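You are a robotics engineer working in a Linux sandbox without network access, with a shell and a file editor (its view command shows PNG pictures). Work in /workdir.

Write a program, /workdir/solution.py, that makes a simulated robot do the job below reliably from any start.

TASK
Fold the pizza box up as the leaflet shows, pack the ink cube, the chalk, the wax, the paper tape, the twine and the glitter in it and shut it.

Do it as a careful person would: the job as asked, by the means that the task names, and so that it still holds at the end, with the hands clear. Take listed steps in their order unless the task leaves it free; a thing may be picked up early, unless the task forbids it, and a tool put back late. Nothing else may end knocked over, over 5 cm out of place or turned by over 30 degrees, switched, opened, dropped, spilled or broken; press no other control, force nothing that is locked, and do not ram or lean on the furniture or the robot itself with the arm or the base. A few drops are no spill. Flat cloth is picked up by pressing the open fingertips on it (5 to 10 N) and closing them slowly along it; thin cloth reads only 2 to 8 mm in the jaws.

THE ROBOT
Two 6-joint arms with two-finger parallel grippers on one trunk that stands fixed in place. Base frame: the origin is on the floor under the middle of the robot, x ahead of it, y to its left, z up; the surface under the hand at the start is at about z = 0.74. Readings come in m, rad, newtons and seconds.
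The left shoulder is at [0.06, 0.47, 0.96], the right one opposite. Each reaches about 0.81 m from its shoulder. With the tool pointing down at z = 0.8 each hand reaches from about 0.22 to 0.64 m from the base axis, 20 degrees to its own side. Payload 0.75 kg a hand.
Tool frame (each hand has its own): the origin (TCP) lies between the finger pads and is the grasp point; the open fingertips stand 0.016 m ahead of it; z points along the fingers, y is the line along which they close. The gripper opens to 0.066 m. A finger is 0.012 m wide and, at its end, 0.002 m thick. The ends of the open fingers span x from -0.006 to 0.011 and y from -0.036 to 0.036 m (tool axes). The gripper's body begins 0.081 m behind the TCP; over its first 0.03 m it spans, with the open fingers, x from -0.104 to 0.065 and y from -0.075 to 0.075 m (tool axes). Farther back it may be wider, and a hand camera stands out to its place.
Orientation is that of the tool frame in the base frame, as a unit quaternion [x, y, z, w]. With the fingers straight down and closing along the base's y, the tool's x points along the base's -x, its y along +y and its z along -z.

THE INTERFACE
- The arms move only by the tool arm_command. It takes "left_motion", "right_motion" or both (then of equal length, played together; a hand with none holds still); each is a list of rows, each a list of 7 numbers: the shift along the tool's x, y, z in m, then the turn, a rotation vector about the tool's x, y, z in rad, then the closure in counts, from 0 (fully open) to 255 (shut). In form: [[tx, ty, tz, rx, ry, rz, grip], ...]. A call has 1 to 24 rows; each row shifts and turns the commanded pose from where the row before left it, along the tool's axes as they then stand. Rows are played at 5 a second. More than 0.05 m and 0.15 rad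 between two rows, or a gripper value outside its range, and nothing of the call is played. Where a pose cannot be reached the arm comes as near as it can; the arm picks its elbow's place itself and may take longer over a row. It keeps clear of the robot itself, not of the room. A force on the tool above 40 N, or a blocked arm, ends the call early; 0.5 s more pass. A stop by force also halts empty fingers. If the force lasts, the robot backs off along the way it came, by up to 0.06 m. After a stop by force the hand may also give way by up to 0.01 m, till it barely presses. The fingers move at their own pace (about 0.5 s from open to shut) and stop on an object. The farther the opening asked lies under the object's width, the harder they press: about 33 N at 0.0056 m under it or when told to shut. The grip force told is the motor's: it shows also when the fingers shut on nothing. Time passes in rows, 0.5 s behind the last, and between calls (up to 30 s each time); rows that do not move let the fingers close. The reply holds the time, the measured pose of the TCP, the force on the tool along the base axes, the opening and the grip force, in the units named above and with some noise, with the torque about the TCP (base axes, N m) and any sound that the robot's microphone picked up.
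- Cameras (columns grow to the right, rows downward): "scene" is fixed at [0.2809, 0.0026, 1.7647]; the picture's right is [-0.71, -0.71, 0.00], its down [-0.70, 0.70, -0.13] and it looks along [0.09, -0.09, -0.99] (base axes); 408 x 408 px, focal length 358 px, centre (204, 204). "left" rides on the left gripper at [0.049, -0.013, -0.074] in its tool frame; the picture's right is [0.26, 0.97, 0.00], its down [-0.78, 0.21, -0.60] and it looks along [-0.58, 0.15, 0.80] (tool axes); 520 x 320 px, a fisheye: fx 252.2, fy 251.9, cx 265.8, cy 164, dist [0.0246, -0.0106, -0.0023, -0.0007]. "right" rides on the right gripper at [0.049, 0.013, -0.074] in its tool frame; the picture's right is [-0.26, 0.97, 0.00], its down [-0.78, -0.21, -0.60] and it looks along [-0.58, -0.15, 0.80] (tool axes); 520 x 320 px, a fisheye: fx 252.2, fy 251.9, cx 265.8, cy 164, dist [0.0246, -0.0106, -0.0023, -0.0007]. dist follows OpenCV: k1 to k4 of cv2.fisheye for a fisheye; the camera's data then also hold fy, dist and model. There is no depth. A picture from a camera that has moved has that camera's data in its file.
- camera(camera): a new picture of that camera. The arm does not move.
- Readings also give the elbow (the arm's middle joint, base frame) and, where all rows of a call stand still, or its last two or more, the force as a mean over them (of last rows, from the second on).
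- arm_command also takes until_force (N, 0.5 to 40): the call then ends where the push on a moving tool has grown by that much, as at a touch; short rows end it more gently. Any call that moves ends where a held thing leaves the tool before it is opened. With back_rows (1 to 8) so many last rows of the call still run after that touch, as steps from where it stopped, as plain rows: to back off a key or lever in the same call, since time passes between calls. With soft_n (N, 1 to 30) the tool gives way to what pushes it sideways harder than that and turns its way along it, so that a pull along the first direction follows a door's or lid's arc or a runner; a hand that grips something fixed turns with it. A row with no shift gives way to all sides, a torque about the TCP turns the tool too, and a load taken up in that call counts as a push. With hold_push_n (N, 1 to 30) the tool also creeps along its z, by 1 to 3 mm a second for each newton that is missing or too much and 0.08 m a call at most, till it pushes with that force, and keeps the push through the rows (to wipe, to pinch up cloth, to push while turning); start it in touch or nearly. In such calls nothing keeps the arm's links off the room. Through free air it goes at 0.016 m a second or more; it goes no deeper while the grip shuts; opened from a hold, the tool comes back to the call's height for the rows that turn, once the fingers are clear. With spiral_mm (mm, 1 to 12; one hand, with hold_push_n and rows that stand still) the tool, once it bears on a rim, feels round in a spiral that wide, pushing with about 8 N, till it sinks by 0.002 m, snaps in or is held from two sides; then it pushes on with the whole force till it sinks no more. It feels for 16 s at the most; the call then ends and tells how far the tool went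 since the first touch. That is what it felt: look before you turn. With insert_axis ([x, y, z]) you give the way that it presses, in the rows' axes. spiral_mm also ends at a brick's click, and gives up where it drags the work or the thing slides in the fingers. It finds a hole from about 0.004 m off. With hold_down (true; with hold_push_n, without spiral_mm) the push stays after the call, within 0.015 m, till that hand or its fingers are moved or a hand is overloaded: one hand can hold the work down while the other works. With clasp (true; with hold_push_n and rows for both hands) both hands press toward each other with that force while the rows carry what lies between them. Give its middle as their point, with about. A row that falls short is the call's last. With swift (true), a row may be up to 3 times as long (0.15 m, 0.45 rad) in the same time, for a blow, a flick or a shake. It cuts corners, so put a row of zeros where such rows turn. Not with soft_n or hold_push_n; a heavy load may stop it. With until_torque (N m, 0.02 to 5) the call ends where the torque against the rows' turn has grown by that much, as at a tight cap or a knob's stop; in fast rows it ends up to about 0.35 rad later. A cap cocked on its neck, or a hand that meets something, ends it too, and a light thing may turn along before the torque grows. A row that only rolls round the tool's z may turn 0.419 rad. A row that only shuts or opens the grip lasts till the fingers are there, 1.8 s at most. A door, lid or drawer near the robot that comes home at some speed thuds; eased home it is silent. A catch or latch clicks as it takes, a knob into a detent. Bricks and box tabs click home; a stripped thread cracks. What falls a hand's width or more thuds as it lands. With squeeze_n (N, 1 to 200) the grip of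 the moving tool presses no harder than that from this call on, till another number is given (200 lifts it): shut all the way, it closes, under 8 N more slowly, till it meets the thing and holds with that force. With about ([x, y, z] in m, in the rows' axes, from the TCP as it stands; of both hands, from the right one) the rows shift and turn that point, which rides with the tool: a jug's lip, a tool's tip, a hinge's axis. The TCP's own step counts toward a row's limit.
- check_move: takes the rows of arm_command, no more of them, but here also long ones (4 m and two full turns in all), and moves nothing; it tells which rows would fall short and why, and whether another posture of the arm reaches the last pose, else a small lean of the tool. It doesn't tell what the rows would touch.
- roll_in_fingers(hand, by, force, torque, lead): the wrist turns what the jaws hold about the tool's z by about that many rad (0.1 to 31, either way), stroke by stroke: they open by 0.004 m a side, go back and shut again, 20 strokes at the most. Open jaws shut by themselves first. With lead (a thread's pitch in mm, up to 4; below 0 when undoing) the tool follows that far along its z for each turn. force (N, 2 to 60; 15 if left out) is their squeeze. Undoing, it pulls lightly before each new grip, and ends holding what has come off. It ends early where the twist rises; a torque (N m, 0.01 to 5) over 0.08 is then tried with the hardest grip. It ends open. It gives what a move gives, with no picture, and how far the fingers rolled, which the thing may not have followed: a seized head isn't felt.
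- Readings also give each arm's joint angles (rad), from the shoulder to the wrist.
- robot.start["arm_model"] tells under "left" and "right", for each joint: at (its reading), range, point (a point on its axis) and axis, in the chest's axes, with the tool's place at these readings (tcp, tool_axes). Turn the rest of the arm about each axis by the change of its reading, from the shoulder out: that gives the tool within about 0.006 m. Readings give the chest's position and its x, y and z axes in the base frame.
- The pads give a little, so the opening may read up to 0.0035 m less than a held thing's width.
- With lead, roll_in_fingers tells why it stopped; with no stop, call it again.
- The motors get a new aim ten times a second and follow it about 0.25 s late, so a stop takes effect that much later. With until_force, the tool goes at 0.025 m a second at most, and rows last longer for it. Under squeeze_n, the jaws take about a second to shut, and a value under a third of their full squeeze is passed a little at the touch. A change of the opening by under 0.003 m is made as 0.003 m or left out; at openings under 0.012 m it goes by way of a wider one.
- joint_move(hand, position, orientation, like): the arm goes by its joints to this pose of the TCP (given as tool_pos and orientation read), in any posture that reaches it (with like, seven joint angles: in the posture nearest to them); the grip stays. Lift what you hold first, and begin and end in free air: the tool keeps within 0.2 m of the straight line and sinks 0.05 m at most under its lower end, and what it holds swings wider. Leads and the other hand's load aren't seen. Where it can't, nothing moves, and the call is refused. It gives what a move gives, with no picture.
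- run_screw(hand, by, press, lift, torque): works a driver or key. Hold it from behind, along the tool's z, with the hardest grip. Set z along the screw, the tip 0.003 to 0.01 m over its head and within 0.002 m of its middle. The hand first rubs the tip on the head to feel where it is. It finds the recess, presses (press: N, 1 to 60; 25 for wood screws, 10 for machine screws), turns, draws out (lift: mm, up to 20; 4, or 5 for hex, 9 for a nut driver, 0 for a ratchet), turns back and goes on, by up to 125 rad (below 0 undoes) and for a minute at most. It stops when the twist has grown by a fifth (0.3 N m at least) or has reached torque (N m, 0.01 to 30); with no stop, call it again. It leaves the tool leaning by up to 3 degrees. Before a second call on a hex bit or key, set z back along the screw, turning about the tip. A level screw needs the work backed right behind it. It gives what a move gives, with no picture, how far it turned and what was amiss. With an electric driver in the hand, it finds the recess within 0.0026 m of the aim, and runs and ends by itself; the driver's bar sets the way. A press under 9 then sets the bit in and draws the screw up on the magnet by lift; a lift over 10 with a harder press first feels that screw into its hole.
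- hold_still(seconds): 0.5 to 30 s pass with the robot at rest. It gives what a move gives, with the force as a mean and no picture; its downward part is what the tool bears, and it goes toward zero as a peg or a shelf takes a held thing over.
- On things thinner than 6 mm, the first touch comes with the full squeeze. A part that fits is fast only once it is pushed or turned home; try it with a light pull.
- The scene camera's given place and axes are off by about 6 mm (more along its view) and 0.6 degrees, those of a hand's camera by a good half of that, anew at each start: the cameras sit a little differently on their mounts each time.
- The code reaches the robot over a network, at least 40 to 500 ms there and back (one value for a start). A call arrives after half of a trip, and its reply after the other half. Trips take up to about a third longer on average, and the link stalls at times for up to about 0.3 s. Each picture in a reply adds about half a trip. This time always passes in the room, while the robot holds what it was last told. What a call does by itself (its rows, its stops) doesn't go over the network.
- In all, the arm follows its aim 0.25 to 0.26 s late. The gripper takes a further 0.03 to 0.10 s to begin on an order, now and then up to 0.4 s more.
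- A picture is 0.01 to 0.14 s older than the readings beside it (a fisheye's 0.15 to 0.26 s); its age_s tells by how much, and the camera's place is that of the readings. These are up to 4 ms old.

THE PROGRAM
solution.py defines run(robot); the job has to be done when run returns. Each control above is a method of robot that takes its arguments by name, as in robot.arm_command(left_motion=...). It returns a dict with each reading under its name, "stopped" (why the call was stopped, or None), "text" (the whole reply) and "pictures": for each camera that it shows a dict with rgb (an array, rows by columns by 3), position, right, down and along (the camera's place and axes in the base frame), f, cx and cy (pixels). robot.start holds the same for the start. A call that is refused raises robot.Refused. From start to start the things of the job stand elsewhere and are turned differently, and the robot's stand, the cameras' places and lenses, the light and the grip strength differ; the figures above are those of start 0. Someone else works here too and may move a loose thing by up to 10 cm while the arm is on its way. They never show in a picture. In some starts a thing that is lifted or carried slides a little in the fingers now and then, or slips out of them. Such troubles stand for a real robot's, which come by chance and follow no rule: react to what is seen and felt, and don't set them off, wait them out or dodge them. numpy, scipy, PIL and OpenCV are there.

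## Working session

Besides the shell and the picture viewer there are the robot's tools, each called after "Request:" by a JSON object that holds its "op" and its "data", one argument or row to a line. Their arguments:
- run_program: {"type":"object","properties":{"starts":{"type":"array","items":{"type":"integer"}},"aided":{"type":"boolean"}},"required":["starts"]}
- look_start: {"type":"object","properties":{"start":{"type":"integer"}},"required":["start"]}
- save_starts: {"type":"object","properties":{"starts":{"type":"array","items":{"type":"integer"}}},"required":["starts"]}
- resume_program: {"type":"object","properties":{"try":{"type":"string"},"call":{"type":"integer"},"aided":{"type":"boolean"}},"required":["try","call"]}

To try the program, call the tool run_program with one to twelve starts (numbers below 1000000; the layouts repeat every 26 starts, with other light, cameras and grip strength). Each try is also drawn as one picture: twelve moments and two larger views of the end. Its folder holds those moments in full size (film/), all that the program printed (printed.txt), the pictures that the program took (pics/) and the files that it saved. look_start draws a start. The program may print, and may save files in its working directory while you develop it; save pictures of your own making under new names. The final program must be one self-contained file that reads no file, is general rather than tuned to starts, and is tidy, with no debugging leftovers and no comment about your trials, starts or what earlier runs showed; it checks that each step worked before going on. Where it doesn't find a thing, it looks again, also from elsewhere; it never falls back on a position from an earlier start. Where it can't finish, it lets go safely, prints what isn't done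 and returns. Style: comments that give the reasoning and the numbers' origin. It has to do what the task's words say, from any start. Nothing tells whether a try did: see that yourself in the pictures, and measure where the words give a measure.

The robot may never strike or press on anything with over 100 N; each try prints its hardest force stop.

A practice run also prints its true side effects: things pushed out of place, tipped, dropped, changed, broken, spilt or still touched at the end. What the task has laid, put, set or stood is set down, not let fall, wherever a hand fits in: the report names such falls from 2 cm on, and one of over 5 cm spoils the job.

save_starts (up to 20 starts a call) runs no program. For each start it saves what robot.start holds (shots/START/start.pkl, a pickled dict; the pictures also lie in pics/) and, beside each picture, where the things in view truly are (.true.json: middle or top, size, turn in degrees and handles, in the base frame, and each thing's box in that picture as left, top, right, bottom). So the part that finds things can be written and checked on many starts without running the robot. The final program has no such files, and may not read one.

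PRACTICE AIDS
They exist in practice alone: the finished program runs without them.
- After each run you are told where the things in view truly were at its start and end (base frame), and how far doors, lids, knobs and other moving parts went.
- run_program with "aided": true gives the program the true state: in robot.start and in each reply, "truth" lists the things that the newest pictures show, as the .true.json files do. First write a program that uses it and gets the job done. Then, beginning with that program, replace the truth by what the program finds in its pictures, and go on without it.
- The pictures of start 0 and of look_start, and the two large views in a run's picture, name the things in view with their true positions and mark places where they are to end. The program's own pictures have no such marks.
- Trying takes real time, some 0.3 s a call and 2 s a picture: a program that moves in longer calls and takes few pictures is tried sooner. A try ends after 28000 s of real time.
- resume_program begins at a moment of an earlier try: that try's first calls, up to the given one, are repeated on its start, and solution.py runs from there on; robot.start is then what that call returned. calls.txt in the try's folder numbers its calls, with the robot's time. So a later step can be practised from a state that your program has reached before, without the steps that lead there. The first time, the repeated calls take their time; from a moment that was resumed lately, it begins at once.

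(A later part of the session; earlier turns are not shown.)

```bash
cd /workdir; cat src/25_hull.py src/30_box.py src/50_hands.py
```

```text
# ---------------------------------------------------------------- room

# The gripper's outline (mm; h is the height behind the fingertips), felt out with check_move at the base plate.
FINGER_H = np.array([0.0, 16, 36, 56, 66, 90]) * MM
FINGER_THICK = np.array([2.0, 8.5, 16.5, 24, 25.5, 28.5]) * MM
FINGER_FRONT = np.array([5.2, 8.5, 11.5, 17.5, 24.5, 28.5]) * MM
FINGER_BACK = np.array([5.2, 10.5, 18, 25.5, 29, 30]) * MM
# Rail, motor and wrist, hand camera, and the block on the tool's back: lowest and highest corner (x, y, h).
BODY = np.array([[(-32, -75, 92), (32, 75, 130)], [(-36, -36, 100), (36, 36, 250)],
                 [(25, -28, 88), (62, 28, 135)], [(-119, -26, 110), (-30, 26, 175)]]) * MM
BODY_POINTS = np.vstack([block(low, high, 0.035) for low, high in BODY])
FOREARM = 0.04
# The base plate overhangs the table; the robot refuses to come nearer to it than this.
PLATE_X, PLATE_Z = 0.176, 0.837
PLATE_EDGE = np.array([(PLATE_X, y, PLATE_Z) for y in np.arange(-0.5, 0.5, 0.008)])
FLIP = np.array([1, 1, -1])


@lru_cache(maxsize=200)
def finger_points(width, height=FINGER_H[-1], count=10):
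    """Points on the fingers' edges up to this height behind their tips (tool axes, from the middle of the tips)."""
    h = np.linspace(0, height, count)
    xs = (np.interp(h, FINGER_H, FINGER_FRONT), -np.interp(h, FINGER_H, FINGER_BACK))
    ys = (width / 2 + 0 * h, width / 2 + np.interp(h, FINGER_H, FINGER_THICK))
    return np.vstack([np.c_[x, side * y, -h] for x, y, side in product(xs, ys, (1, -1))])


def hand_points(aim):
    return aim.p + np.vstack([finger_points(aim.width), BODY_POINTS * FLIP]) @ aim.R.T


def arm_points(arm, aims):
    """Points on the hand and the forearm at these aims."""
    joints = arm.chain.links(arm.solve(aims)[0])[2]
    ring = np.vstack([np.eye(3), -np.eye(3)]) * FOREARM
    forearm = [j[4] + (j[2] - j[4]) * s + ring for j in joints for s in np.linspace(0, 0.6, 6)]
    return np.vstack([hand_points(aim) for aim in aims] + forearm)


def hand_gap(aim, points):
    """About how far the nearest of the points stays from the hand; below 0 inside it."""
    local = (points - aim.p) @ aim.R * FLIP
    x, y, h = local.T
    local = local[(np.abs(x + 0.03) < 0.125) & (np.abs(y) < 0.11) & (np.abs(h - 0.125) < 0.16)].T
    if not local.size:
        return 0.035
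    x, y, h = local[0], np.abs(local[1]) - aim.width / 2, local[2]
    finger = np.max([x - np.interp(h, FINGER_H, FINGER_FRONT), -x - np.interp(h, FINGER_H, FINGER_BACK),
                     -y, y - np.interp(h, FINGER_H, FINGER_THICK), -h, h - FINGER_H[-1]], 0)
    body = np.maximum(BODY[:, 0, :, None] - local, local - BODY[:, 1, :, None]).max(1)
    return min(finger.min(), body.min(), 0.035)


NO_ROOM = 3.0


def tight(share):
    """The cost of having only this share of the room that is wanted."""
    return np.maximum(0.0, 1 - share) ** 2 + 2 * (share < 0)


def overtaxed(lag):
    return tight((1.5 * LAG - lag) / (0.5 * LAG))


def crowding(arm, aims, obstacles, limit=np.inf):
    """How tight it gets for an arm along the aims: 0 with all the room it wants, NO_ROOM or more where it would touch
    or not reach. The reckoning ends early once the limit is passed."""
    postures, room = arm.solve(aims)
    if room < 0:
        return np.inf
    own = np.array([hand_points(aim) for aim in aims])
    cost = tight(room / 0.015) + tight((own[:, -len(BODY_POINTS):, 2].min() - TABLE_Z) / 0.02)
    cost += overtaxed(max((arm.chain.lag(aim.p, aim.push) for aim in aims if aim.push is not None), default=0))
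    for obstacle in obstacles:
        if cost < limit:
            cost += obstacle.cost(aims, own)
    if cost < limit:
        joints = arm.chain.links(postures)[2]
        cost += sum(obstacle.forearm_cost(joints[:, 4], joints[:, 2]) for obstacle in obstacles)
    if cost < limit and (own[..., ::2] - [PLATE_X, PLATE_Z]).max(-1).min() < 0.07:
        # The robot keeps its commands clear of itself: off the true pose by the joints' offsets and by any push.
        told = postures - arm.offset + [arm.chain.give(q, aim.push) for q, aim in zip(postures, aims)]
        told = [Aim(p, R, aim.width) for p, R, aim in zip(*arm.chain.links(told)[:2], aims)]
        cost += tight(min(min(hand_gap(aim, PLATE_EDGE), np.max(hand_points(aim)[:, ::2] - [PLATE_X, PLATE_Z], 1).min())
                          for aim in told) / 0.008)
    return cost


class Obstacle:
    """Points that a hand and its forearm are to stay clear of: by `wanted` if they can, and by `least` at any rate."""

    def __init__(self, points, wanted, least=0.0):
        self.points, self.wanted, self.least = points, wanted, least
        self.low, self.high = points.min(0, initial=np.inf) - wanted, points.max(0, initial=-np.inf) + wanted
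        self.tall = points[points[:, 2] > TABLE_Z + 0.06][::3]

    def price(self, gap):
        return tight((gap - self.least) / (self.wanted - self.least))

    def cost(self, aims, own):
        """For a hand at these aims, where it has the points `own`."""
        near = ((own.max(1) > self.low) & (own.min(1) < self.high)).all(1)
        return self.price(min((hand_gap(aim, self.points) for aim, look in zip(aims, near) if look), default=np.inf))

    def forearm_cost(self, wrists, elbows):
        to, bone = self.tall[:, None] - wrists, elbows - wrists
        along = np.clip((to * bone).sum(-1) / (bone * bone).sum(-1), 0, 1)
        return self.price(np.linalg.norm(to - along[..., None] * bone, axis=-1).min(initial=np.inf) - FOREARM)


def arm_obstacle(arm, aims):
    return Obstacle(arm_points(arm, aims), 0.028, 0.005)


def roomiest(arm, options, obstacles, limit=NO_ROOM):
    """The total cost and the aims of the best of some pairs (price, aims); no aims if none stays under the limit."""
    return (cheapest(options, lambda aims, left: crowding(arm, aims, obstacles, left), 1, limit) + [(np.inf, None)])[0]


def cheapest(options, cost, count=1, limit=NO_ROOM):
    """The best few (total, option) of pairs (price, option), where cost(option, limit) >= 0 adds to the price."""
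    best = []
    for price, option in sorted(options, key=lambda pair: pair[0]):
        if price >= limit:
            break
        total = price + cost(option, limit - price)
        if total < limit:
            best = sorted(best + [(total, option)], key=lambda pair: pair[0])[:count]
            limit = best[-1][0] if len(best) == count else limit
    return best


# ---------------------------------------------------------------- the box

# The blank in its own frame (mm): origin in the middle of the floor panel, x toward the lid, y to the left.
# Measured from pictures of the flat blank. "+" is the left part of a pair, "-" the right one.
CARD = 3 * MM
HALF_X, HALF_Y, WALL = 69.0, 86.5, 39.0


def _both(half):
    return half + _mirror(half)


def _mirror(outline):
    return [(x, -y) for x, y in outline[::-1]]


def _panels():
    """Name: (parent, a point of the crease, its axis, outline)."""
    panels = {"floor": (None, None, None, _both([(-69, 86.5), (69, 86.5)])),
              "front": ("floor", (-69, 0), (0, 1), _both([(-108, 86), (-69, 86)])),
              "top": ("front", (-108, 0), (0, 1), _both([(-115, 84), (-108, 84)])),
              "inner": ("top", (-115, 0), (0, 1),
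                        _both([(-152, 31), (-155, 33), (-155, 63), (-152, 65), (-152, 81), (-115, 84)])),
              "back": ("floor", (69, 0), (0, -1), _both([(69, 86), (108, 86)])),
              "lid": ("back", (108, 0), (0, -1), _both([(108, 82.5), (237, 82.5)])),
              "flap": ("lid", (237, 0), (0, -1), _both([(237, 76), (268, 66)]))}
    for sign, mark, shape in ((1, "+", list), (-1, "-", _mirror)):
        panels["side" + mark] = ("floor", (0, sign * 86.5), (sign, 0),
                                 shape([(-65.5, 86.5), (65.5, 86.5), (65.5, 125.5), (-65.5, 125.5)]))
        panels["front ear" + mark] = ("side" + mark, (-65.5, 0), (0, 1),
                                      shape([(-65.5, 90), (-65.5, 124), (-94, 124), (-116, 114), (-116, 90)]))
        panels["back ear" + mark] = ("side" + mark, (65.5, 0), (0, -1),
                                     shape([(65.5, 90), (112.5, 90), (112.5, 114), (93, 124), (65.5, 124)]))
        panels["wing" + mark] = ("lid", (0, sign * 82.5), (sign, 0),
                                 shape([(115, 82.5), (230, 82.5), (218, 113.5), (150, 113.5), (131, 102), (120, 92)]))
    return panels


PANELS = _panels()
NAMES = list(PANELS)
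CREASES = NAMES[1:]
LABEL = _both([(146.5, 49.6), (198.3, 49.6)])           # white, on the outside of the lid


def panel_frames(angles):
    """Where each panel lies in the box frame (z = 0 in the middle of the floor's card) at these crease angles."""
    frames = {"floor": (np.eye(3), np.zeros(3))}
    for name in CREASES:
        parent, point, axis, _ = PANELS[name]
        r = turn(np.radians(angles[name]) * np.array([*axis, 0.0]))
        c = np.array([*point, 0.0]) * MM
        R, t = frames[parent]
        frames[name] = (R @ r, t + R @ (c - r @ c))
    return frames


def _along_outline(outline, step, phase):
    """Points on an outline and its direction there."""
    corners = np.array([(*c, 0.0) for c in outline])
    points, ways = [], []
    for a, b in zip(corners, np.roll(corners, -1, 0)):
        count = max(1, int(np.linalg.norm(b - a) / step))
        for s in (np.arange(count) + phase) / count:
            points.append((a + (b - a) * s) * MM)
            ways.append(unit(b - a))
    return np.array(points), np.array(ways)


def _over_face(name):
    """Points all over a panel but for its margin."""
    corners = np.float32(PANELS[name][3])
    grid = product(*(np.arange(a, b, 10) for a, b in zip(corners.min(0), corners.max(0))))
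    return np.reshape([(x * MM, y * MM, 0) for x, y in grid if depth_in(name, (x, y)) > 4], (-1, 3))


def depth_in(name, point):
    """How far (mm) a point of the flat blank lies inside a panel."""
    return cv2.pointPolygonTest(np.float32(PANELS[name][3]), (float(point[0]), float(point[1])), True)


def _planes(name):
    """Eight planes (outward normal, offset, pink) that bound a panel's card. Faces and creases are pink, cuts are not."""
    corners = cv2.convexHull(np.float32(PANELS[name][3]))[:, 0]
    planes = [(0, 0, 1, CARD / 2, True), (0, 0, -1, CARD / 2, True)]
    for a, b in zip(corners, np.roll(corners, -1, 0)):
        out = unit([b[1] - a[1], a[0] - b[0]])
        planes.append((*out, 0, out @ a * MM, any(depth_in(other, (a + b) / 2 + out) > 0 for other in NAMES)))
    return planes + planes[:1] * (8 - len(planes))


def carried_by(name):
    """A panel and all that hang on it."""
    return [name] + [part for child in CREASES if PANELS[child][0] == name for part in carried_by(child)]


INSIDES = {name: _over_face(name) for name in NAMES}
FACES = {name: np.vstack([_along_outline(PANELS[name][3], 5, 0.0)[0], INSIDES[name]]) for name in NAMES}
RINGS = {name: _along_outline(PANELS[name][3], 10, 0.0)[0] for name in NAMES}
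PLANES = np.array([_planes(name) for name in NAMES], float)
# Points on the rims of both faces of every panel and of the label, the rim's direction there, and the panel's number.
RIM_POINTS, RIM_WAYS, RIM_PANEL = map(np.array, zip(*[
    (point + [0, 0, face * CARD / 2], way, NAMES.index(name))
    for name, outline, face in [(name, PANELS[name][3], face) for name in NAMES for face in (1, -1)] + [("lid", LABEL, -1)]
    for point, way in zip(*_along_outline(outline, 4, 0.5))]))


class Box:
    """The box as it is believed to lie: pose of its floor and crease angles in degrees."""

    def __init__(self, origin, axes, angles):
        self.origin, self.axes, self.angles = origin, axes, angles
        frames = panel_frames(angles)
        self.turns = np.array([axes @ frames[name][0] for name in NAMES])
        self.shifts = np.array([axes @ frames[name][1] + origin for name in NAMES])

    def place(self, points, panels):
        """Points of the flat blank, each on its panel, in the base frame."""
        return np.einsum("nij,nj->ni", self.turns[panels], points) + self.shifts[panels]

    def on(self, name, points):
        i = NAMES.index(name)
        return np.asarray(points) @ self.turns[i].T + self.shifts[i]

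    def bent(self, changes):
        return Box(self.origin, self.axes, {**self.angles, **changes})

    def slid(self, move):
        """The box shifted by move[:2] and turned about its origin by move[2] degrees."""
        return Box(self.origin + [*move[:2], 0], about(UP, move[2]) @ self.axes, self.angles)

    def carry(self, aims, to):
        """Aims that were made for this pose of the box, for another."""
        R = to.axes @ self.axes.T
        return [aim._replace(p=to.origin + R @ (aim.p - self.origin), R=R @ aim.R) for aim in aims]

    def shows_pink(self, eye, rays):
        """Whether the first thing that each ray from the eye meets of the box is pink."""
        normals = np.einsum("pij,pkj->pki", self.turns, PLANES[..., :3])
        inside = PLANES[..., 3] - np.einsum("pki,pi->pk", normals, eye - self.shifts)
        rates = np.float32(normals.transpose(1, 0, 2)) @ np.float32(rays.T) + np.float32(1e-12)
        lengths = np.float32(inside.T[..., None]) / rates
        entries = np.where(rates < 0, lengths, 0)
        near = entries.max(0)
        near[near >= np.where(rates > 0, lengths, np.inf).min(0)] = np.inf
        panel, ray, lid = near.argmin(0), np.arange(len(rays)), NAMES.index("lid")
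        plane, met = entries[:, panel, ray].argmax(0), np.isfinite(near[panel, ray])
        spot = (eye + rays * np.where(met, near[panel, ray], 0)[:, None] - self.shifts[lid]) @ self.turns[lid][:, :2] / MM
        on_label = (panel == lid) & (plane == 1) & ((spot > np.min(LABEL, 0)) & (spot < np.max(LABEL, 0))).all(1)
        return met & (PLANES[panel, plane, 4] > 0) & ~on_label

    def standing(self, names=NAMES):
        """Points on these panels that stand off the table."""
        points = np.vstack([self.on(name, FACES[name]) for name in names])
        return points[points[:, 2] > TABLE_Z + 2 * CARD]

    def at(self, x, y, z):
        """A point given in mm in the box frame, z counted from the table."""
        return self.origin + self.axes @ np.array([x * MM, y * MM, z * MM - CARD / 2])

    def local(self, p):
        return ((np.asarray(p) - self.origin) @ self.axes + [0, 0, CARD / 2]) / MM

    @property
    def yaw(self):
        return np.degrees(np.arctan2(self.axes[1, 0], self.axes[0, 0]))


class Crease:
    """A crease's own axes: along it, out over its flap as that lay flat, and up from the panel it hangs on."""

    def __init__(self, box, name):
        parent, point, axis, _ = PANELS[name]
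        frame = box.turns[NAMES.index(parent)]
        self.origin = box.on(parent, np.array([*point, 0]) * MM)
        self.axis, self.along, self.up = frame @ [*axis, 0], frame @ np.abs([*axis, 0]), frame[:, 2]
        self.out = np.cross(self.up, self.axis)

    def way(self, degrees):
        return np.cos(np.radians(degrees)) * self.out + np.sin(np.radians(degrees)) * self.up

    def face(self, station, radius, degrees):
        """A point on the flap's outer face (mm along the crease and away from it) at this angle."""
        return self.origin + (station * self.along + radius * self.way(degrees)) * MM + self.way(degrees - 90) * CARD / 2

    def angle(self, point):
        """The flap's angle when its outer face passes through the point."""
        u, v = (point - self.origin) @ self.out, (point - self.origin) @ self.up
        return wrap(np.degrees(np.arctan2(v, u) + np.arcsin(min(1, CARD / 2 / np.hypot(u, v)))) - 90) + 90


# ---------------------------------------------------------------- moving

def line(start, end, step=0.03):
    """Aims on the straight way from one aim to another, the last included."""
    rotation = turn_of(end.R @ start.R.T)
    count = int(max(np.linalg.norm(end.p - start.p) / step, np.linalg.norm(rotation) / 0.12)) + 1
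    return [Aim(start.p + (end.p - start.p) * s, turn(rotation * s) @ start.R,
                start.width + (end.width - start.width) * s, end.push) for s in np.arange(1, count + 1) / count]


def swing(arm, start, end):
    """Aims on the way that turns each joint evenly from one aim to another."""
    (a, b), _ = arm.chain.solve(np.array([start.p, end.p]), np.array([start.R, end.R]))
    count = int(np.abs(b - a).max() / 0.11) + 1
    places, axes, _, _ = arm.chain.links(np.linspace(a, b, count + 1)[1:])
    return [Aim(p, R, end.width) for p, R in zip(places, axes)]


def raised(aim, height):
    return Aim(aim.p + UP * height, aim.R, aim.width)


def backed(aim, distance):
    return Aim(aim.p - aim.R[:, 2] * distance, aim.R, aim.width)


def staying(push):
    """The aim of a hand that stays where it is and only changes its push."""
    return Aim(None, None, None, push)


def through(aims, step=0.03):
    """Aims on the straight ways from each of these aims to the next."""
    return [aim for start, end in zip(aims, aims[1:]) for aim in line(start, end, step)]


class Hands:
    """Both arms and the robot that moves them."""

    def __init__(self, robot):
        self.robot = robot
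        self.arms = {name: Arm(name, robot.start) for name in ("left", "right")}
        self.left, self.right = self.arms["left"], self.arms["right"]
        self.heard = ""

    def other(self, arm):
        return self.right if arm is self.left else self.left

    def take(self, reply):
        for arm in self.arms.values():
            arm.read(reply)
        self.heard += reply.get("heard") or ""
        return reply

    def jump(self, arm, aim):
        """Go to an aim in free air by the robot's own planner. This also sets the command to a known pose."""
        arm.restart(arm.solve([aim])[0][0] - arm.offset)
        at, axes, _, _ = arm.chain.links(arm.command, np.zeros(3))
        self.take(self.robot.joint_move(hand=arm.name, position=at.tolist(),
                                        orientation=Rotation.from_matrix(axes).as_quat().tolist(),
                                        like=np.insert(arm.command, 2, 0.0).tolist()))
        arm.in_step = True

    def follow(self, paths, rest=0, **options):
        """Play a list of aims for one or both arms together, one a row, then `rest` rows that stand still."""
        commands = {arm: arm.commands(aims) for arm, aims in paths.items()}
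        rows = {arm: [] for arm in paths}
        for i in range(max(map(len, commands.values())) + rest):
            due = {arm: c[min(i, len(c) - 1)] for arm, c in commands.items()}
            sizes = [np.linalg.norm(arm.step(q), axis=1) / [0.045, 0.135] for arm, (q, _) in due.items()]
            for left in range(int(np.max(sizes)) + 1, 0, -1):
                for arm, (q, width) in due.items():
                    rows[arm].append(arm.row(arm.command + (q - arm.command) / left, width))
        for i in range(0, max(map(len, rows.values())), 24):
            motions = {arm.name + "_motion": r[i:i + 24] for arm, r in rows.items()}
            reply = self.take(self.robot.arm_command(**motions, **options))
            for arm in paths:
                arm.in_step &= f"{arm.name} hand out of reach" not in reply["text"]
            if reply["stopped"]:
                # The robot has dropped both commands and starts anew from about where the hands are.
                for arm in self.arms.values():
                    arm.restart(arm.q)
                raise (Slipped if "left the tool" in reply["stopped"] else Failed)(reply["stopped"].split(";")[0])
        return reply

    def rub(self, paths, rest=0, **options):
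        """Play aims along which card may come between the pads and leave them again. The robot takes that for a slip
        and ends the call, so the calls are kept short."""
        count = max(map(len, paths.values()))
        for i in range(0, count, 4):
            with suppress(Slipped):
                self.follow({arm: aims[i:i + 4] for arm, aims in paths.items()}, rest * (i + 4 >= count), **options)

    def move(self, arm, *aims, step=0.03, **options):
        """Go straight from aim to aim."""
        return self.follow({arm: through([arm.goal, *aims], step)}, **options)

    def wait(self, seconds):
        self.take(self.robot.hold_still(seconds=seconds))

    def picture(self, camera):
        return self.robot.camera(camera=camera)["pictures"][camera]
```

```bash
cd /workdir; cat src/70_job.py
```

```text
# ---------------------------------------------------------------- looking and getting about

class Workshop:
    """What the robot knows of the table, how it finds that out, and how the hands get about."""

    def __init__(self, robot):
        self.hands = Hands(robot)
        self.arms = list(self.hands.arms.values())
        self.estimate = Estimate(self.hands.arms)
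        self.boards, self.leaflet = [], None
        self.loose, self.stowed = {}, {}                 # sightings of things: on the table, and in the box's own frame
        self.holder, self.pressure = None, HOLD          # the arm that presses the box down, and what it is told (N)

    @property
    def box(self):
        return self.estimate.box()

    def clutter(self, but=None):
        """All that stands beside the box and in it."""
        boards = [line_of(corners[i], corners[i - 1], 0.005) for corners in self.boards for i in range(4)]
        things = [seen.foot + share * top_rim(thing)[0] @ about(UP, seen.yaw).T + UP * thing.height * MM
                  for thing, seen in self.things.items() if thing is not but for share in (1, 0.5)]
        leaflet = []
        if self.leaflet:                 # it leans back by a quarter of its height or more, and is 0.3 m high
            foot = line_of(*self.leaflet, 0.012)
            leaflet = [foot + h * (UP + 0.25 * toward(bearing(foot[-1] - foot[0]) - 90)) for h in np.arange(0, 0.3, 0.012)]
        return [Obstacle(np.vstack(parts), *room) for parts, room in
                ((boards, (0.005, -0.002)), (things, (0.008, 0.0)), (leaflet, (0.016, 0.005))) if parts]

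    def obstacles(self, box, without=(), but=None):
        return self.clutter(but) + [Obstacle(box.standing([name for name in NAMES if name not in without]), 0.008)]

    def home(self, arm):
        """Over its own shoulder's side of the table, where it hides nothing from the scene camera."""
        return Aim(np.array([0.28, arm.side * 0.5, 0.95]), attitude(0, 0, 0), OPEN)

    def travel(self, arm, end, more=()):
        """Bring a hand through free air to an aim, clear of the box, the other arm and any more obstacles."""
        if not arm.in_step:
            with suppress(self.hands.robot.Refused):
                self.hands.jump(arm, arm.now)
        other, start = self.hands.other(arm), arm.goal
        obstacles = self.obstacles(self.box) + [arm_obstacle(other, [other.goal]), *more]

        def route(height, by_home):
            stops = [raised(a, max(0, TABLE_Z + height - a.p[2])) for a in (start, end)]
            stops[1:1] = [self.home(arm)] * by_home
            middle = [aim for a, b in zip(stops, stops[1:]) for aim in swing(arm, a, b._replace(width=end.width))]
            return line(start, stops[0]) + middle + line(stops[-1], end)

        options = [(height + 0.3 * by_home, (height, by_home)) for height in (0, 0.08, 0.14, 0.22) for by_home in (0, 1)]
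        found = cheapest(options, lambda choice, limit: crowding(arm, route(*choice)[1::2], obstacles, limit))
        if not found:
            raise Failed(f"no free way for the {arm.name} hand")
        self.hands.follow({arm: route(*found[0][1])}, rest=1)
        if not arm.in_step or np.linalg.norm(arm.now.p - end.p) > 0.01:
            self.hands.jump(arm, end)
        self.estimate.drift(arm)

    def park(self, arm):
        if np.linalg.norm(arm.goal.p - self.home(arm).p) > 0.05:
            self.travel(arm, self.home(arm))

    def turn_to(self, arm, target, distance=0.1, roll=0, doubts=()):
        """Bring a hand's camera to where it shows the target beyond the open fingertips. The box may be in any of the
        states `doubts`."""
        card = Obstacle(np.vstack([self.box.bent(state).standing(carried_by(next(iter(state))) if state else NAMES) for state in ({}, *doubts)]), 0.03, 0.012)
        away, options = bearing(target - arm.chain.shoulder), []
        for lean, swerve, turned, more in product((10, 25, 40), (0, -30, 30), range(-180, 180, 45), (0, 0.04, 0.08)):
            R = attitude(away + swerve, lean, away + swerve + turned)
            aim = Aim(target - R @ [-0.25, 0, 1] * (distance + more), R, OPEN)
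            options.append((abs(wrap(swerve + turned - roll)) / 200 + lean / 300 + abs(swerve) / 300 + 5 * more, [aim]))
        self.park(self.hands.other(arm))
        _, aims = roomiest(arm, options, self.clutter() + [card])
        if aims is None:
            raise Failed(f"the {arm.name} hand finds no place to look from")
        self.travel(arm, aims[0], [card] if doubts else [])

    def shoot(self, arm):
        """A picture from a hand that stands still, and its colours."""
        picture = self.hands.picture(arm.name)
        colours = Colours(picture)
        if arm.opening > OPEN - 0.001:
            self.estimate.see_fingers(arm.name, picture, colours)
        return picture, colours

    def look(self, arm, sought=(), reach=30):
        """Refine the belief by a hand's picture, and tell whether the box was made out in it. `sought` lists the
        states to try for creases that may lie far from the belief."""
        estimate, (picture, colours) = self.estimate, self.shoot(arm)
        before, loose = (estimate.mean.copy(), estimate.cov.copy()), [name for state in sought[:1] for crease in state for name in carried_by(crease)]

        def misfits(box):
            """From above, a lid that stands open has much the outline of a shut one; its label tells them apart."""
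            return lid_misfits(view, box, colours) if sought and "lid" in sought[0] else 0

        mean, cov, view, share = estimate.fit(arm.name, picture, colours, reach, [name for name in NAMES if name not in loose])
        if sought:
            box = estimate.box(mean)
            best = max(sought, key=lambda state: edge_score(view, box.bent(state), colours, NAMES) - 3 * misfits(box.bent(state)))
            if edge_score(view, box.bent(best), colours, loose) < 6:
                return False
            estimate.expect(best, 3)
            mean, cov, view, share = estimate.fit(arm.name, picture, colours, reach)
        made_out = share > 0.5 and misfits(estimate.box(mean)) < 10
        estimate.believe(*((mean, cov) if made_out else before))
        return made_out

    def nearest_arm(self, point):
        return min(self.arms, key=lambda arm: np.linalg.norm(point - arm.chain.shoulder))

    def measure(self, sought, arm=None):
        """Find the angles of some creases: by a hand that is over them, else from other places."""
        if arm and self.look(arm, sought):
            return
        self.withdraw()
        self.survey(sought)
        first = next(iter(sought[0]))
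        for roll in (0, 70, -70):
            middle = self.box.on(first, RINGS[first].mean(0))
            self.turn_to(self.nearest_arm(middle), middle, 0.08, roll, some(sought, 12))
            if self.look(self.nearest_arm(middle), sought):
                return
        raise Failed(f"the {first} is not to be made out")

    def watch(self, turns_tried=range(-24, 25, 4), sought=()):
        """Find the box in a picture from the scene camera, as it is believed or in one of some states. Tells whether it
        is no longer where it was believed."""
        estimate, picture = self.estimate, self.hands.picture("scene")
        colours = Colours(picture)
        view = estimate.view("scene", picture)
        found = [(*find_box(view, colours, self.box.bent(state), turns_tried), state) for state in ({}, *sought)]
        move, score, still, state = max(found, key=lambda find: find[1] - 0.03 * bool(find[3]))
        estimate.expect(state, 6)
        moved = score > still + 0.1 and score > 0.3
        if moved:
            estimate.loosen(0.02, 6, move)
            estimate.believe(*estimate.fit("scene", picture, colours, 5)[:2])
        return moved

    def survey(self, sought=()):
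        """With both hands out of the way, find all that is on the table."""
        for arm in self.arms:
            self.park(arm)
        self.watch(range(-60, 61, 3), some(sought, 5))
        estimate, picture = self.estimate, self.hands.picture("scene")
        colours = Colours(picture)
        mean, cov, view, share = estimate.fit("scene", picture, colours, 5)
        if share < 0.4:
            raise Failed("the box is not to be seen")
        estimate.believe(mean, cov)
        self.boards = find_boards(view, colours)
        self.leaflet = find_leaflet(view, colours, box_outlines(self.box) + self.boards) or self.leaflet
        for thing in THINGS:
            if thing not in self.stowed:
                places = [(corners.mean(0), 0.14) for corners in self.boards]
                seen = max((find_thing(view, colours, thing, *place) for place in places), key=lambda s: s.score, default=None)
                if seen is None or seen.score < 0.3:
                    seen = find_thing(view, colours, thing, np.array([0.42, 0, TABLE_Z]), 0.5)
                self.loose[thing] = seen

    @property
    def things(self):
        """Where each thing is believed to be. Those in the box move with it."""
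        box = self.box
        return {**self.loose, **{thing: seen._replace(foot=box.at(*seen.foot), yaw=seen.yaw + box.yaw) for thing, seen in self.stowed.items()}}

    def note(self, thing, seen):
        box = self.box
        self.stowed.pop(thing, None)
        self.loose[thing] = seen
        if depth_in("floor", box.local(seen.foot)) > 0:
            self.stowed[thing] = seen._replace(foot=box.local(seen.foot), yaw=seen.yaw - box.yaw)

    def packed(self, thing):
        """Whether a thing was last seen on the box's floor, clear of where the flap (x) and the wings (y) will go."""
        seen = self.things[thing]
        rim = self.box.local(seen.foot + top_rim(thing)[0] @ about(UP, seen.yaw).T)
        return seen.score > 0 and -52 < rim[:, 0].min() and rim[:, 0].max() < 64 and np.abs(rim[:, 1]).max() < 78

    def calibrate(self):
        """Learn each arm's errors from views of the flat blank, nearer and nearer and with the wrist turned."""
        for arm in self.arms:
            for x, distance, roll in ((30, 0.2, 0), (60, 0.14, 80), (-20, 0.11, -80), (20, 0.09, 0)):
                self.turn_to(arm, self.box.at(x, 50 * arm.side, 0), distance, roll)
                self.look(arm, reach=45)

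    # -- holding the box down

    def hold(self, arm, aims):
        """Press the box down with the shut fingertips; the aims were made for the box as it is believed now."""
        box = self.box
        self.travel(arm, aims[0])
        self.look(arm)
        self.holder, self.pressure = arm, HOLD
        self.press(arm, box.carry(aims, self.box)[-1])

    def press(self, arm, aim):
        """Come down on something and push as the aim asks, counting from where the fingers truly meet it."""
        near, way = line(arm.goal, raised(aim, 0.006)), unit(aim.push)
        self.hands.follow({arm: near + line(near[-1], aim._replace(push=None), 0.003) + [aim._replace(push=f * way) for f in (3, 6)]})
        arm.wanted, arm.way = arm.q.copy(), np.zeros(6)
        self.hands.follow({arm: [staying(push) for push in np.linspace(8 * way, aim.push, 4)[1:]]})

    def braced(self, arm, aims):
        """Both hands' parts when one pushes on the box. The one that holds it down keeps its pressure up, and pushes
        back in the direction in which its turret is soft; the table's friction bears the rest."""
        holder = self.holder
        self.pressure = np.clip(self.pressure + 0.5 * (HOLD - holder.force[2]), HOLD - 6, HOLD + 8)
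        soft = unit(np.cross(UP, holder.goal.p - holder.chain.shoulder))
        backs = [0 if aim.push is None else -0.65 * aim.push @ soft for aim in aims]
        return {arm: aims, holder: [staying(back * soft - self.pressure * UP) for back in backs]}

    def push(self, arm, aims):
        self.hands.follow(self.braced(arm, aims))

    def let_go(self):
        arm, self.holder = self.holder, None
        if arm:
            lifted = raised(arm.goal, 0.008)
            self.hands.follow({arm: [raised(arm.goal, 0.003), lifted] + line(lifted, backed(arm.goal, 0.06))})

    def withdraw(self):
        """After a mishap: ease all pushes, let go of any card and lift both hands straight out, over all that may stand."""
        self.holder, top = None, TABLE_Z + (0.19 if self.box.angles["back"] > 20 else 0.1)
        for arm in self.arms:
            with suppress(Failed, self.hands.robot.Refused):
                here = arm.now._replace(width=min(OPEN, arm.opening + 0.012) if arm.opening > 0.001 else 0.0)
                if here.p[2] < top:
                    out = raised(backed(here, 0.02), 0.04)
                    self.hands.follow({arm: [here]}, rest=3, squeeze_n=200)
                    self.hands.move(arm, out, step=0.01)
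                    self.hands.move(arm, raised(out, max(0, top - out.p[2])))
        self.estimate.loosen(0.01, 5)
        self.estimate.unsettle([name for name in CREASES if self.box.angles[name] > 5], 4)


# ---------------------------------------------------------------- planning

Plan = namedtuple("Plan", "total stroke helps box")
# The slides that are weighed: along x and y, and the turn in degrees.
SLIDES = np.array(list(product(np.arange(-8, 9) * 0.015, np.arange(-7, 8) * 0.015, range(-56, 57, 8))))
Slide = namedtuple("Slide", "move bow")


def slide_way(slide, count):
    """So many moves along a slide. Turning, the blank needs more depth than at either end, so the way may bow
    toward the robot."""
    shares = np.linspace(0, 1, count)
    return np.outer(shares, slide.move) - np.outer(np.sin(np.pi * shares), [slide.bow, 0, 0])


def off_centre(y):
    """What it costs the packing when the box is not midway between the arms."""
    return 60 * np.maximum(0, np.abs(y) - 0.01)


def slid(points, box, moves):
    """Points that ride with the box, after each of these moves."""
    return (points - box.origin) @ turns(UP, np.radians(-moves[:, 2])) + (box.origin + moves * [1, 1, 0])[:, None]


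def corners_of(points):
    """The points that span the others as seen from above."""
    return points[cv2.convexHull(np.float32(points[:, :2]), returnPoints=False)[:, 0]]


def strain(arm, options, box, moves):
    """For each move of the box, the rough cost of an arm's best option (price, aims): by its reach and the base plate."""
    best = np.full(len(moves), np.inf)
    for price, aims in options:
        wrists = slid(np.array([aim.p + aim.R @ arm.chain.wrist_in_tool for aim in aims]), box, moves)
        room = arm.chain.span - np.linalg.norm(wrists - arm.chain.shoulder, axis=-1).max(1)
        points = np.vstack([hand_points(aim) for aim in aims])
        gap = slid(corners_of(points[points[:, 2] < PLATE_Z + 0.01]), box, moves)[..., 0].min(1) - PLATE_X
        pushes = [slid(np.array([aim.p, aim.p + aim.push]), box, moves) for aim in aims if aim.push is not None]
        lag = np.max([arm.chain.lag(ends[:, 0], ends[:, 1] - ends[:, 0]) for ends in pushes], 0, initial=0)
        best = np.minimum(best, price + tight(room / 0.03) + tight(gap / 0.02) + overtaxed(lag))
    return best


class Planner(Workshop):
    """Picks the stroke for each step, and slides the box to where both hands have room for it."""

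    def plan(self, box, strokes):
        """The stroke, with the other hand's part in it, that leaves the most room with the box in this pose."""
        best, still = Plan(NO_ROOM, None, None, box), self.obstacles(box, strokes[0].touches)
        # Card may lie under the base plate's overhang, but it cannot rise there.
        overhung = tight((strokes[0].card(box)[:, 0].min() - PLATE_X) / 0.015)
        good = [pair for arm in self.arms for pair in cheapest([(s.price + overhung, s) for s in strokes if s.arm is arm],
                                                               lambda s, limit: crowding(arm, s.outline(box), still, limit), 3)]
        for total, stroke in sorted(good, key=lambda pair: pair[0]):
            other, helps = self.hands.other(stroke.arm), []
            for options, card, working in stroke.helps(box, other) if total < best.total else []:
                obstacles = [arm_obstacle(stroke.arm, working), Obstacle(card, 0.008)] + still[:-1]
                more, aims = roomiest(other, options, obstacles, best.total - total)
                total, helps = total + more, helps + [aims]
            if total < best.total:
                best = Plan(total, stroke, helps, box)
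        return best

    def gaps(self, box, moves):
        """For each move, the room (m) between the box and all beside it. Flat card can pass 4 cm under the base plate."""
        others = np.vstack([obstacle.points for obstacle in self.clutter()])
        others = others[(others[:, 2] < TABLE_Z + 0.03) & (np.abs(box.local(others)[:, :2]) > [69, 86]).any(1)][::2]
        seen_from_box = np.float32((others - box.origin - moves[:, None] * [1, 1, 0]) @ turns(UP, np.radians(moves[:, 2])) + box.origin)
        gaps = [slid(corners_of(points), box, moves)[..., 0].min(1) - PLATE_X + under
                for points, under in ((np.vstack(box_outlines(box)), 0.04), (box.standing(), -0.01)) if len(points)]
        for names in (carried_by("lid"), set(NAMES) - set(carried_by("lid"))):
            points = np.vstack([box.on(name, RINGS[name]) for name in names])
            points = np.float32(points[points[:, 2] < TABLE_Z + 0.04, :2])
            if len(points) > 20:
                hull = cv2.approxPolyDP(cv2.convexHull(points), 0.001, True)[:, 0]
                normals = np.float32([unit([b[1] - a[1], a[0] - b[0]]) for a, b in zip(hull, np.roll(hull, -1, 0))])
                gaps.append((seen_from_box[..., :2] @ normals.T - (normals * hull).sum(1)).max(-1).min(-1))
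        return np.min(gaps, 0)

    def grip_for(self, box, slide):
        """The cost, the arm and the aim for pinching a side wall and sliding the box by it."""
        best, lid = (NO_ROOM, None, None), Obstacle(box.standing(carried_by("back")), 0.008)
        for arm in self.arms:
            if box.angles["side" + arm.mark] > 65:
                options = []
                for price, aim in side_grips(box, arm):
                    way = [box.carry([aim], box.slid(move))[0] for move in slide_way(slide, 4)]
                    options.append((price + lid.price(hand_gap(aim, lid.points)), [raised(aim, 0.05), *way, raised(way[-1], 0.05)]))
                total, aims = roomiest(arm, options, self.clutter(), best[0])
                best = (total, arm, aims[1]) if aims else best
        return best

    def better_place(self, strokes, now, centred):
        """The slide after which a step costs least, if that is under what it costs now."""
        box, rough = self.box, np.inf
        gaps, least = self.gaps(box, SLIDES), min(0.003, self.gaps(box, np.zeros((1, 3)))[0] - 0.002)
        moves, gaps = SLIDES[gaps > least], gaps[gaps > least]
        for arm in {stroke.arm for stroke in strokes}:
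            own, other = [s for s in strokes if s.arm is arm], self.hands.other(arm)
            helps = min(own, key=lambda s: s.price).helps(box, other)
            rough = np.minimum(rough, strain(arm, [(s.price, s.outline(box)) for s in own], box, moves)
                               + sum(strain(other, options[::max(1, len(options) // 40) | 1], box, moves) for options, _, _ in helps))
        # Square and midway between the arms, the box is more likely to suit the steps after this one, too.
        y = box.origin[1] + moves[:, 1]
        rough += (0.5 * tight((gaps - least) / (0.016 - least)) + np.abs(y) + centred * off_centre(y)
                  + np.abs(box.yaw + moves[:, 2]) / 150 + 0.3 * np.linalg.norm(moves[:, :2], axis=1))
        best, tried = (now, None), []
        for move in moves[np.argsort(rough)[:300]]:
            if len(tried) >= (3 if best[0] < 1.5 else 10):
                break
            if any((np.abs(move - old) < [0.02, 0.02, 10]).all() for old in tried):
                continue
            slides = (Slide(move, bow) for bow in (0, 0.015, 0.03, 0.045))
            slide = next((slide for slide in slides if self.gaps(box, slide_way(slide, 12)).min() > least), None)
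            if slide:
                tried.append(move)
                effort = 0.3 + 0.3 * self.grip_for(box, slide)[0]
                if effort < 1.2:
                    total = self.plan(box.slid(move), strokes).total + effort + centred * off_centre(box.origin[1] + move[1])
                    best = (total, slide) if total < best[0] else best
        return best[1]

    def slide(self, slide):
        """Take the box by a side wall and slide it over the table."""
        hands, planned = self.hands, self.box
        _, arm, grip = self.grip_for(planned, slide)
        self.park(hands.other(arm))
        self.arrive(arm, raised(grip._replace(width=OPEN), 0.05))
        box, end = self.box, planned.slid(slide.move)
        grip, = planned.carry([grip], box)
        move = np.array([*(end.origin - box.origin)[:2], end.yaw - box.yaw])
        hands.move(arm, grip, step=0.015)
        hands.follow({arm: [grip._replace(width=0.0)]}, rest=4, squeeze_n=15)
        if arm.opening < 0.0005:
            raise Failed("the fingers missed the side wall")
        way = slide_way(slide._replace(move=move), 6 + int(max((np.linalg.norm(move[:2]) + slide.bow) / 0.01, abs(move[2]) / 3)))
        hands.follow({arm: [box.carry([grip._replace(width=0.0)], box.slid(step))[0] for step in way]})
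        self.estimate.loosen(0.005, 3, move)
        hands.follow({arm: [arm.goal._replace(width=0.03)]}, rest=2, squeeze_n=200)
        hands.move(arm, raised(arm.goal._replace(width=OPEN), 0.05), rest=1)
        self.look(arm)

    def arrive(self, arm, aim):
        """Go to where a hand starts work on the box, and make sure that the box is still there."""
        self.travel(arm, aim)
        if self.watch():
            raise Failed("the box has been moved")
        if not self.look(arm):
            raise Failed(f"the {arm.name} hand does not make out the box")

    def arrange(self, strokes, centred=False):
        """The plan for a step, with the box slid to a better place if the room is scant here."""
        plan = self.plan(self.box, strokes)
        for enough in (1.4, 2.0):
            cost = plan.total + centred * off_centre(self.box.origin[1])
            slide = self.better_place(strokes, cost, centred) if cost > enough else None
            if slide is None:
                break
            self.slide(slide)
            plan = self.plan(self.box, strokes)
        if plan.stroke is None:
            raise NoRoom("the hands have no room for it")
        return plan

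    def get_ready(self, strokes):
        """Plan a step, hold the box down and bring the working hand over its start."""
        self.let_go()
        plan = self.arrange(strokes)
        arm = plan.stroke.arm
        self.park(arm)
        self.hold(self.hands.other(arm), plan.box.carry(plan.helps[0], self.box))
        self.arrive(arm, plan.stroke.outline(self.box)[0])
        return plan
```

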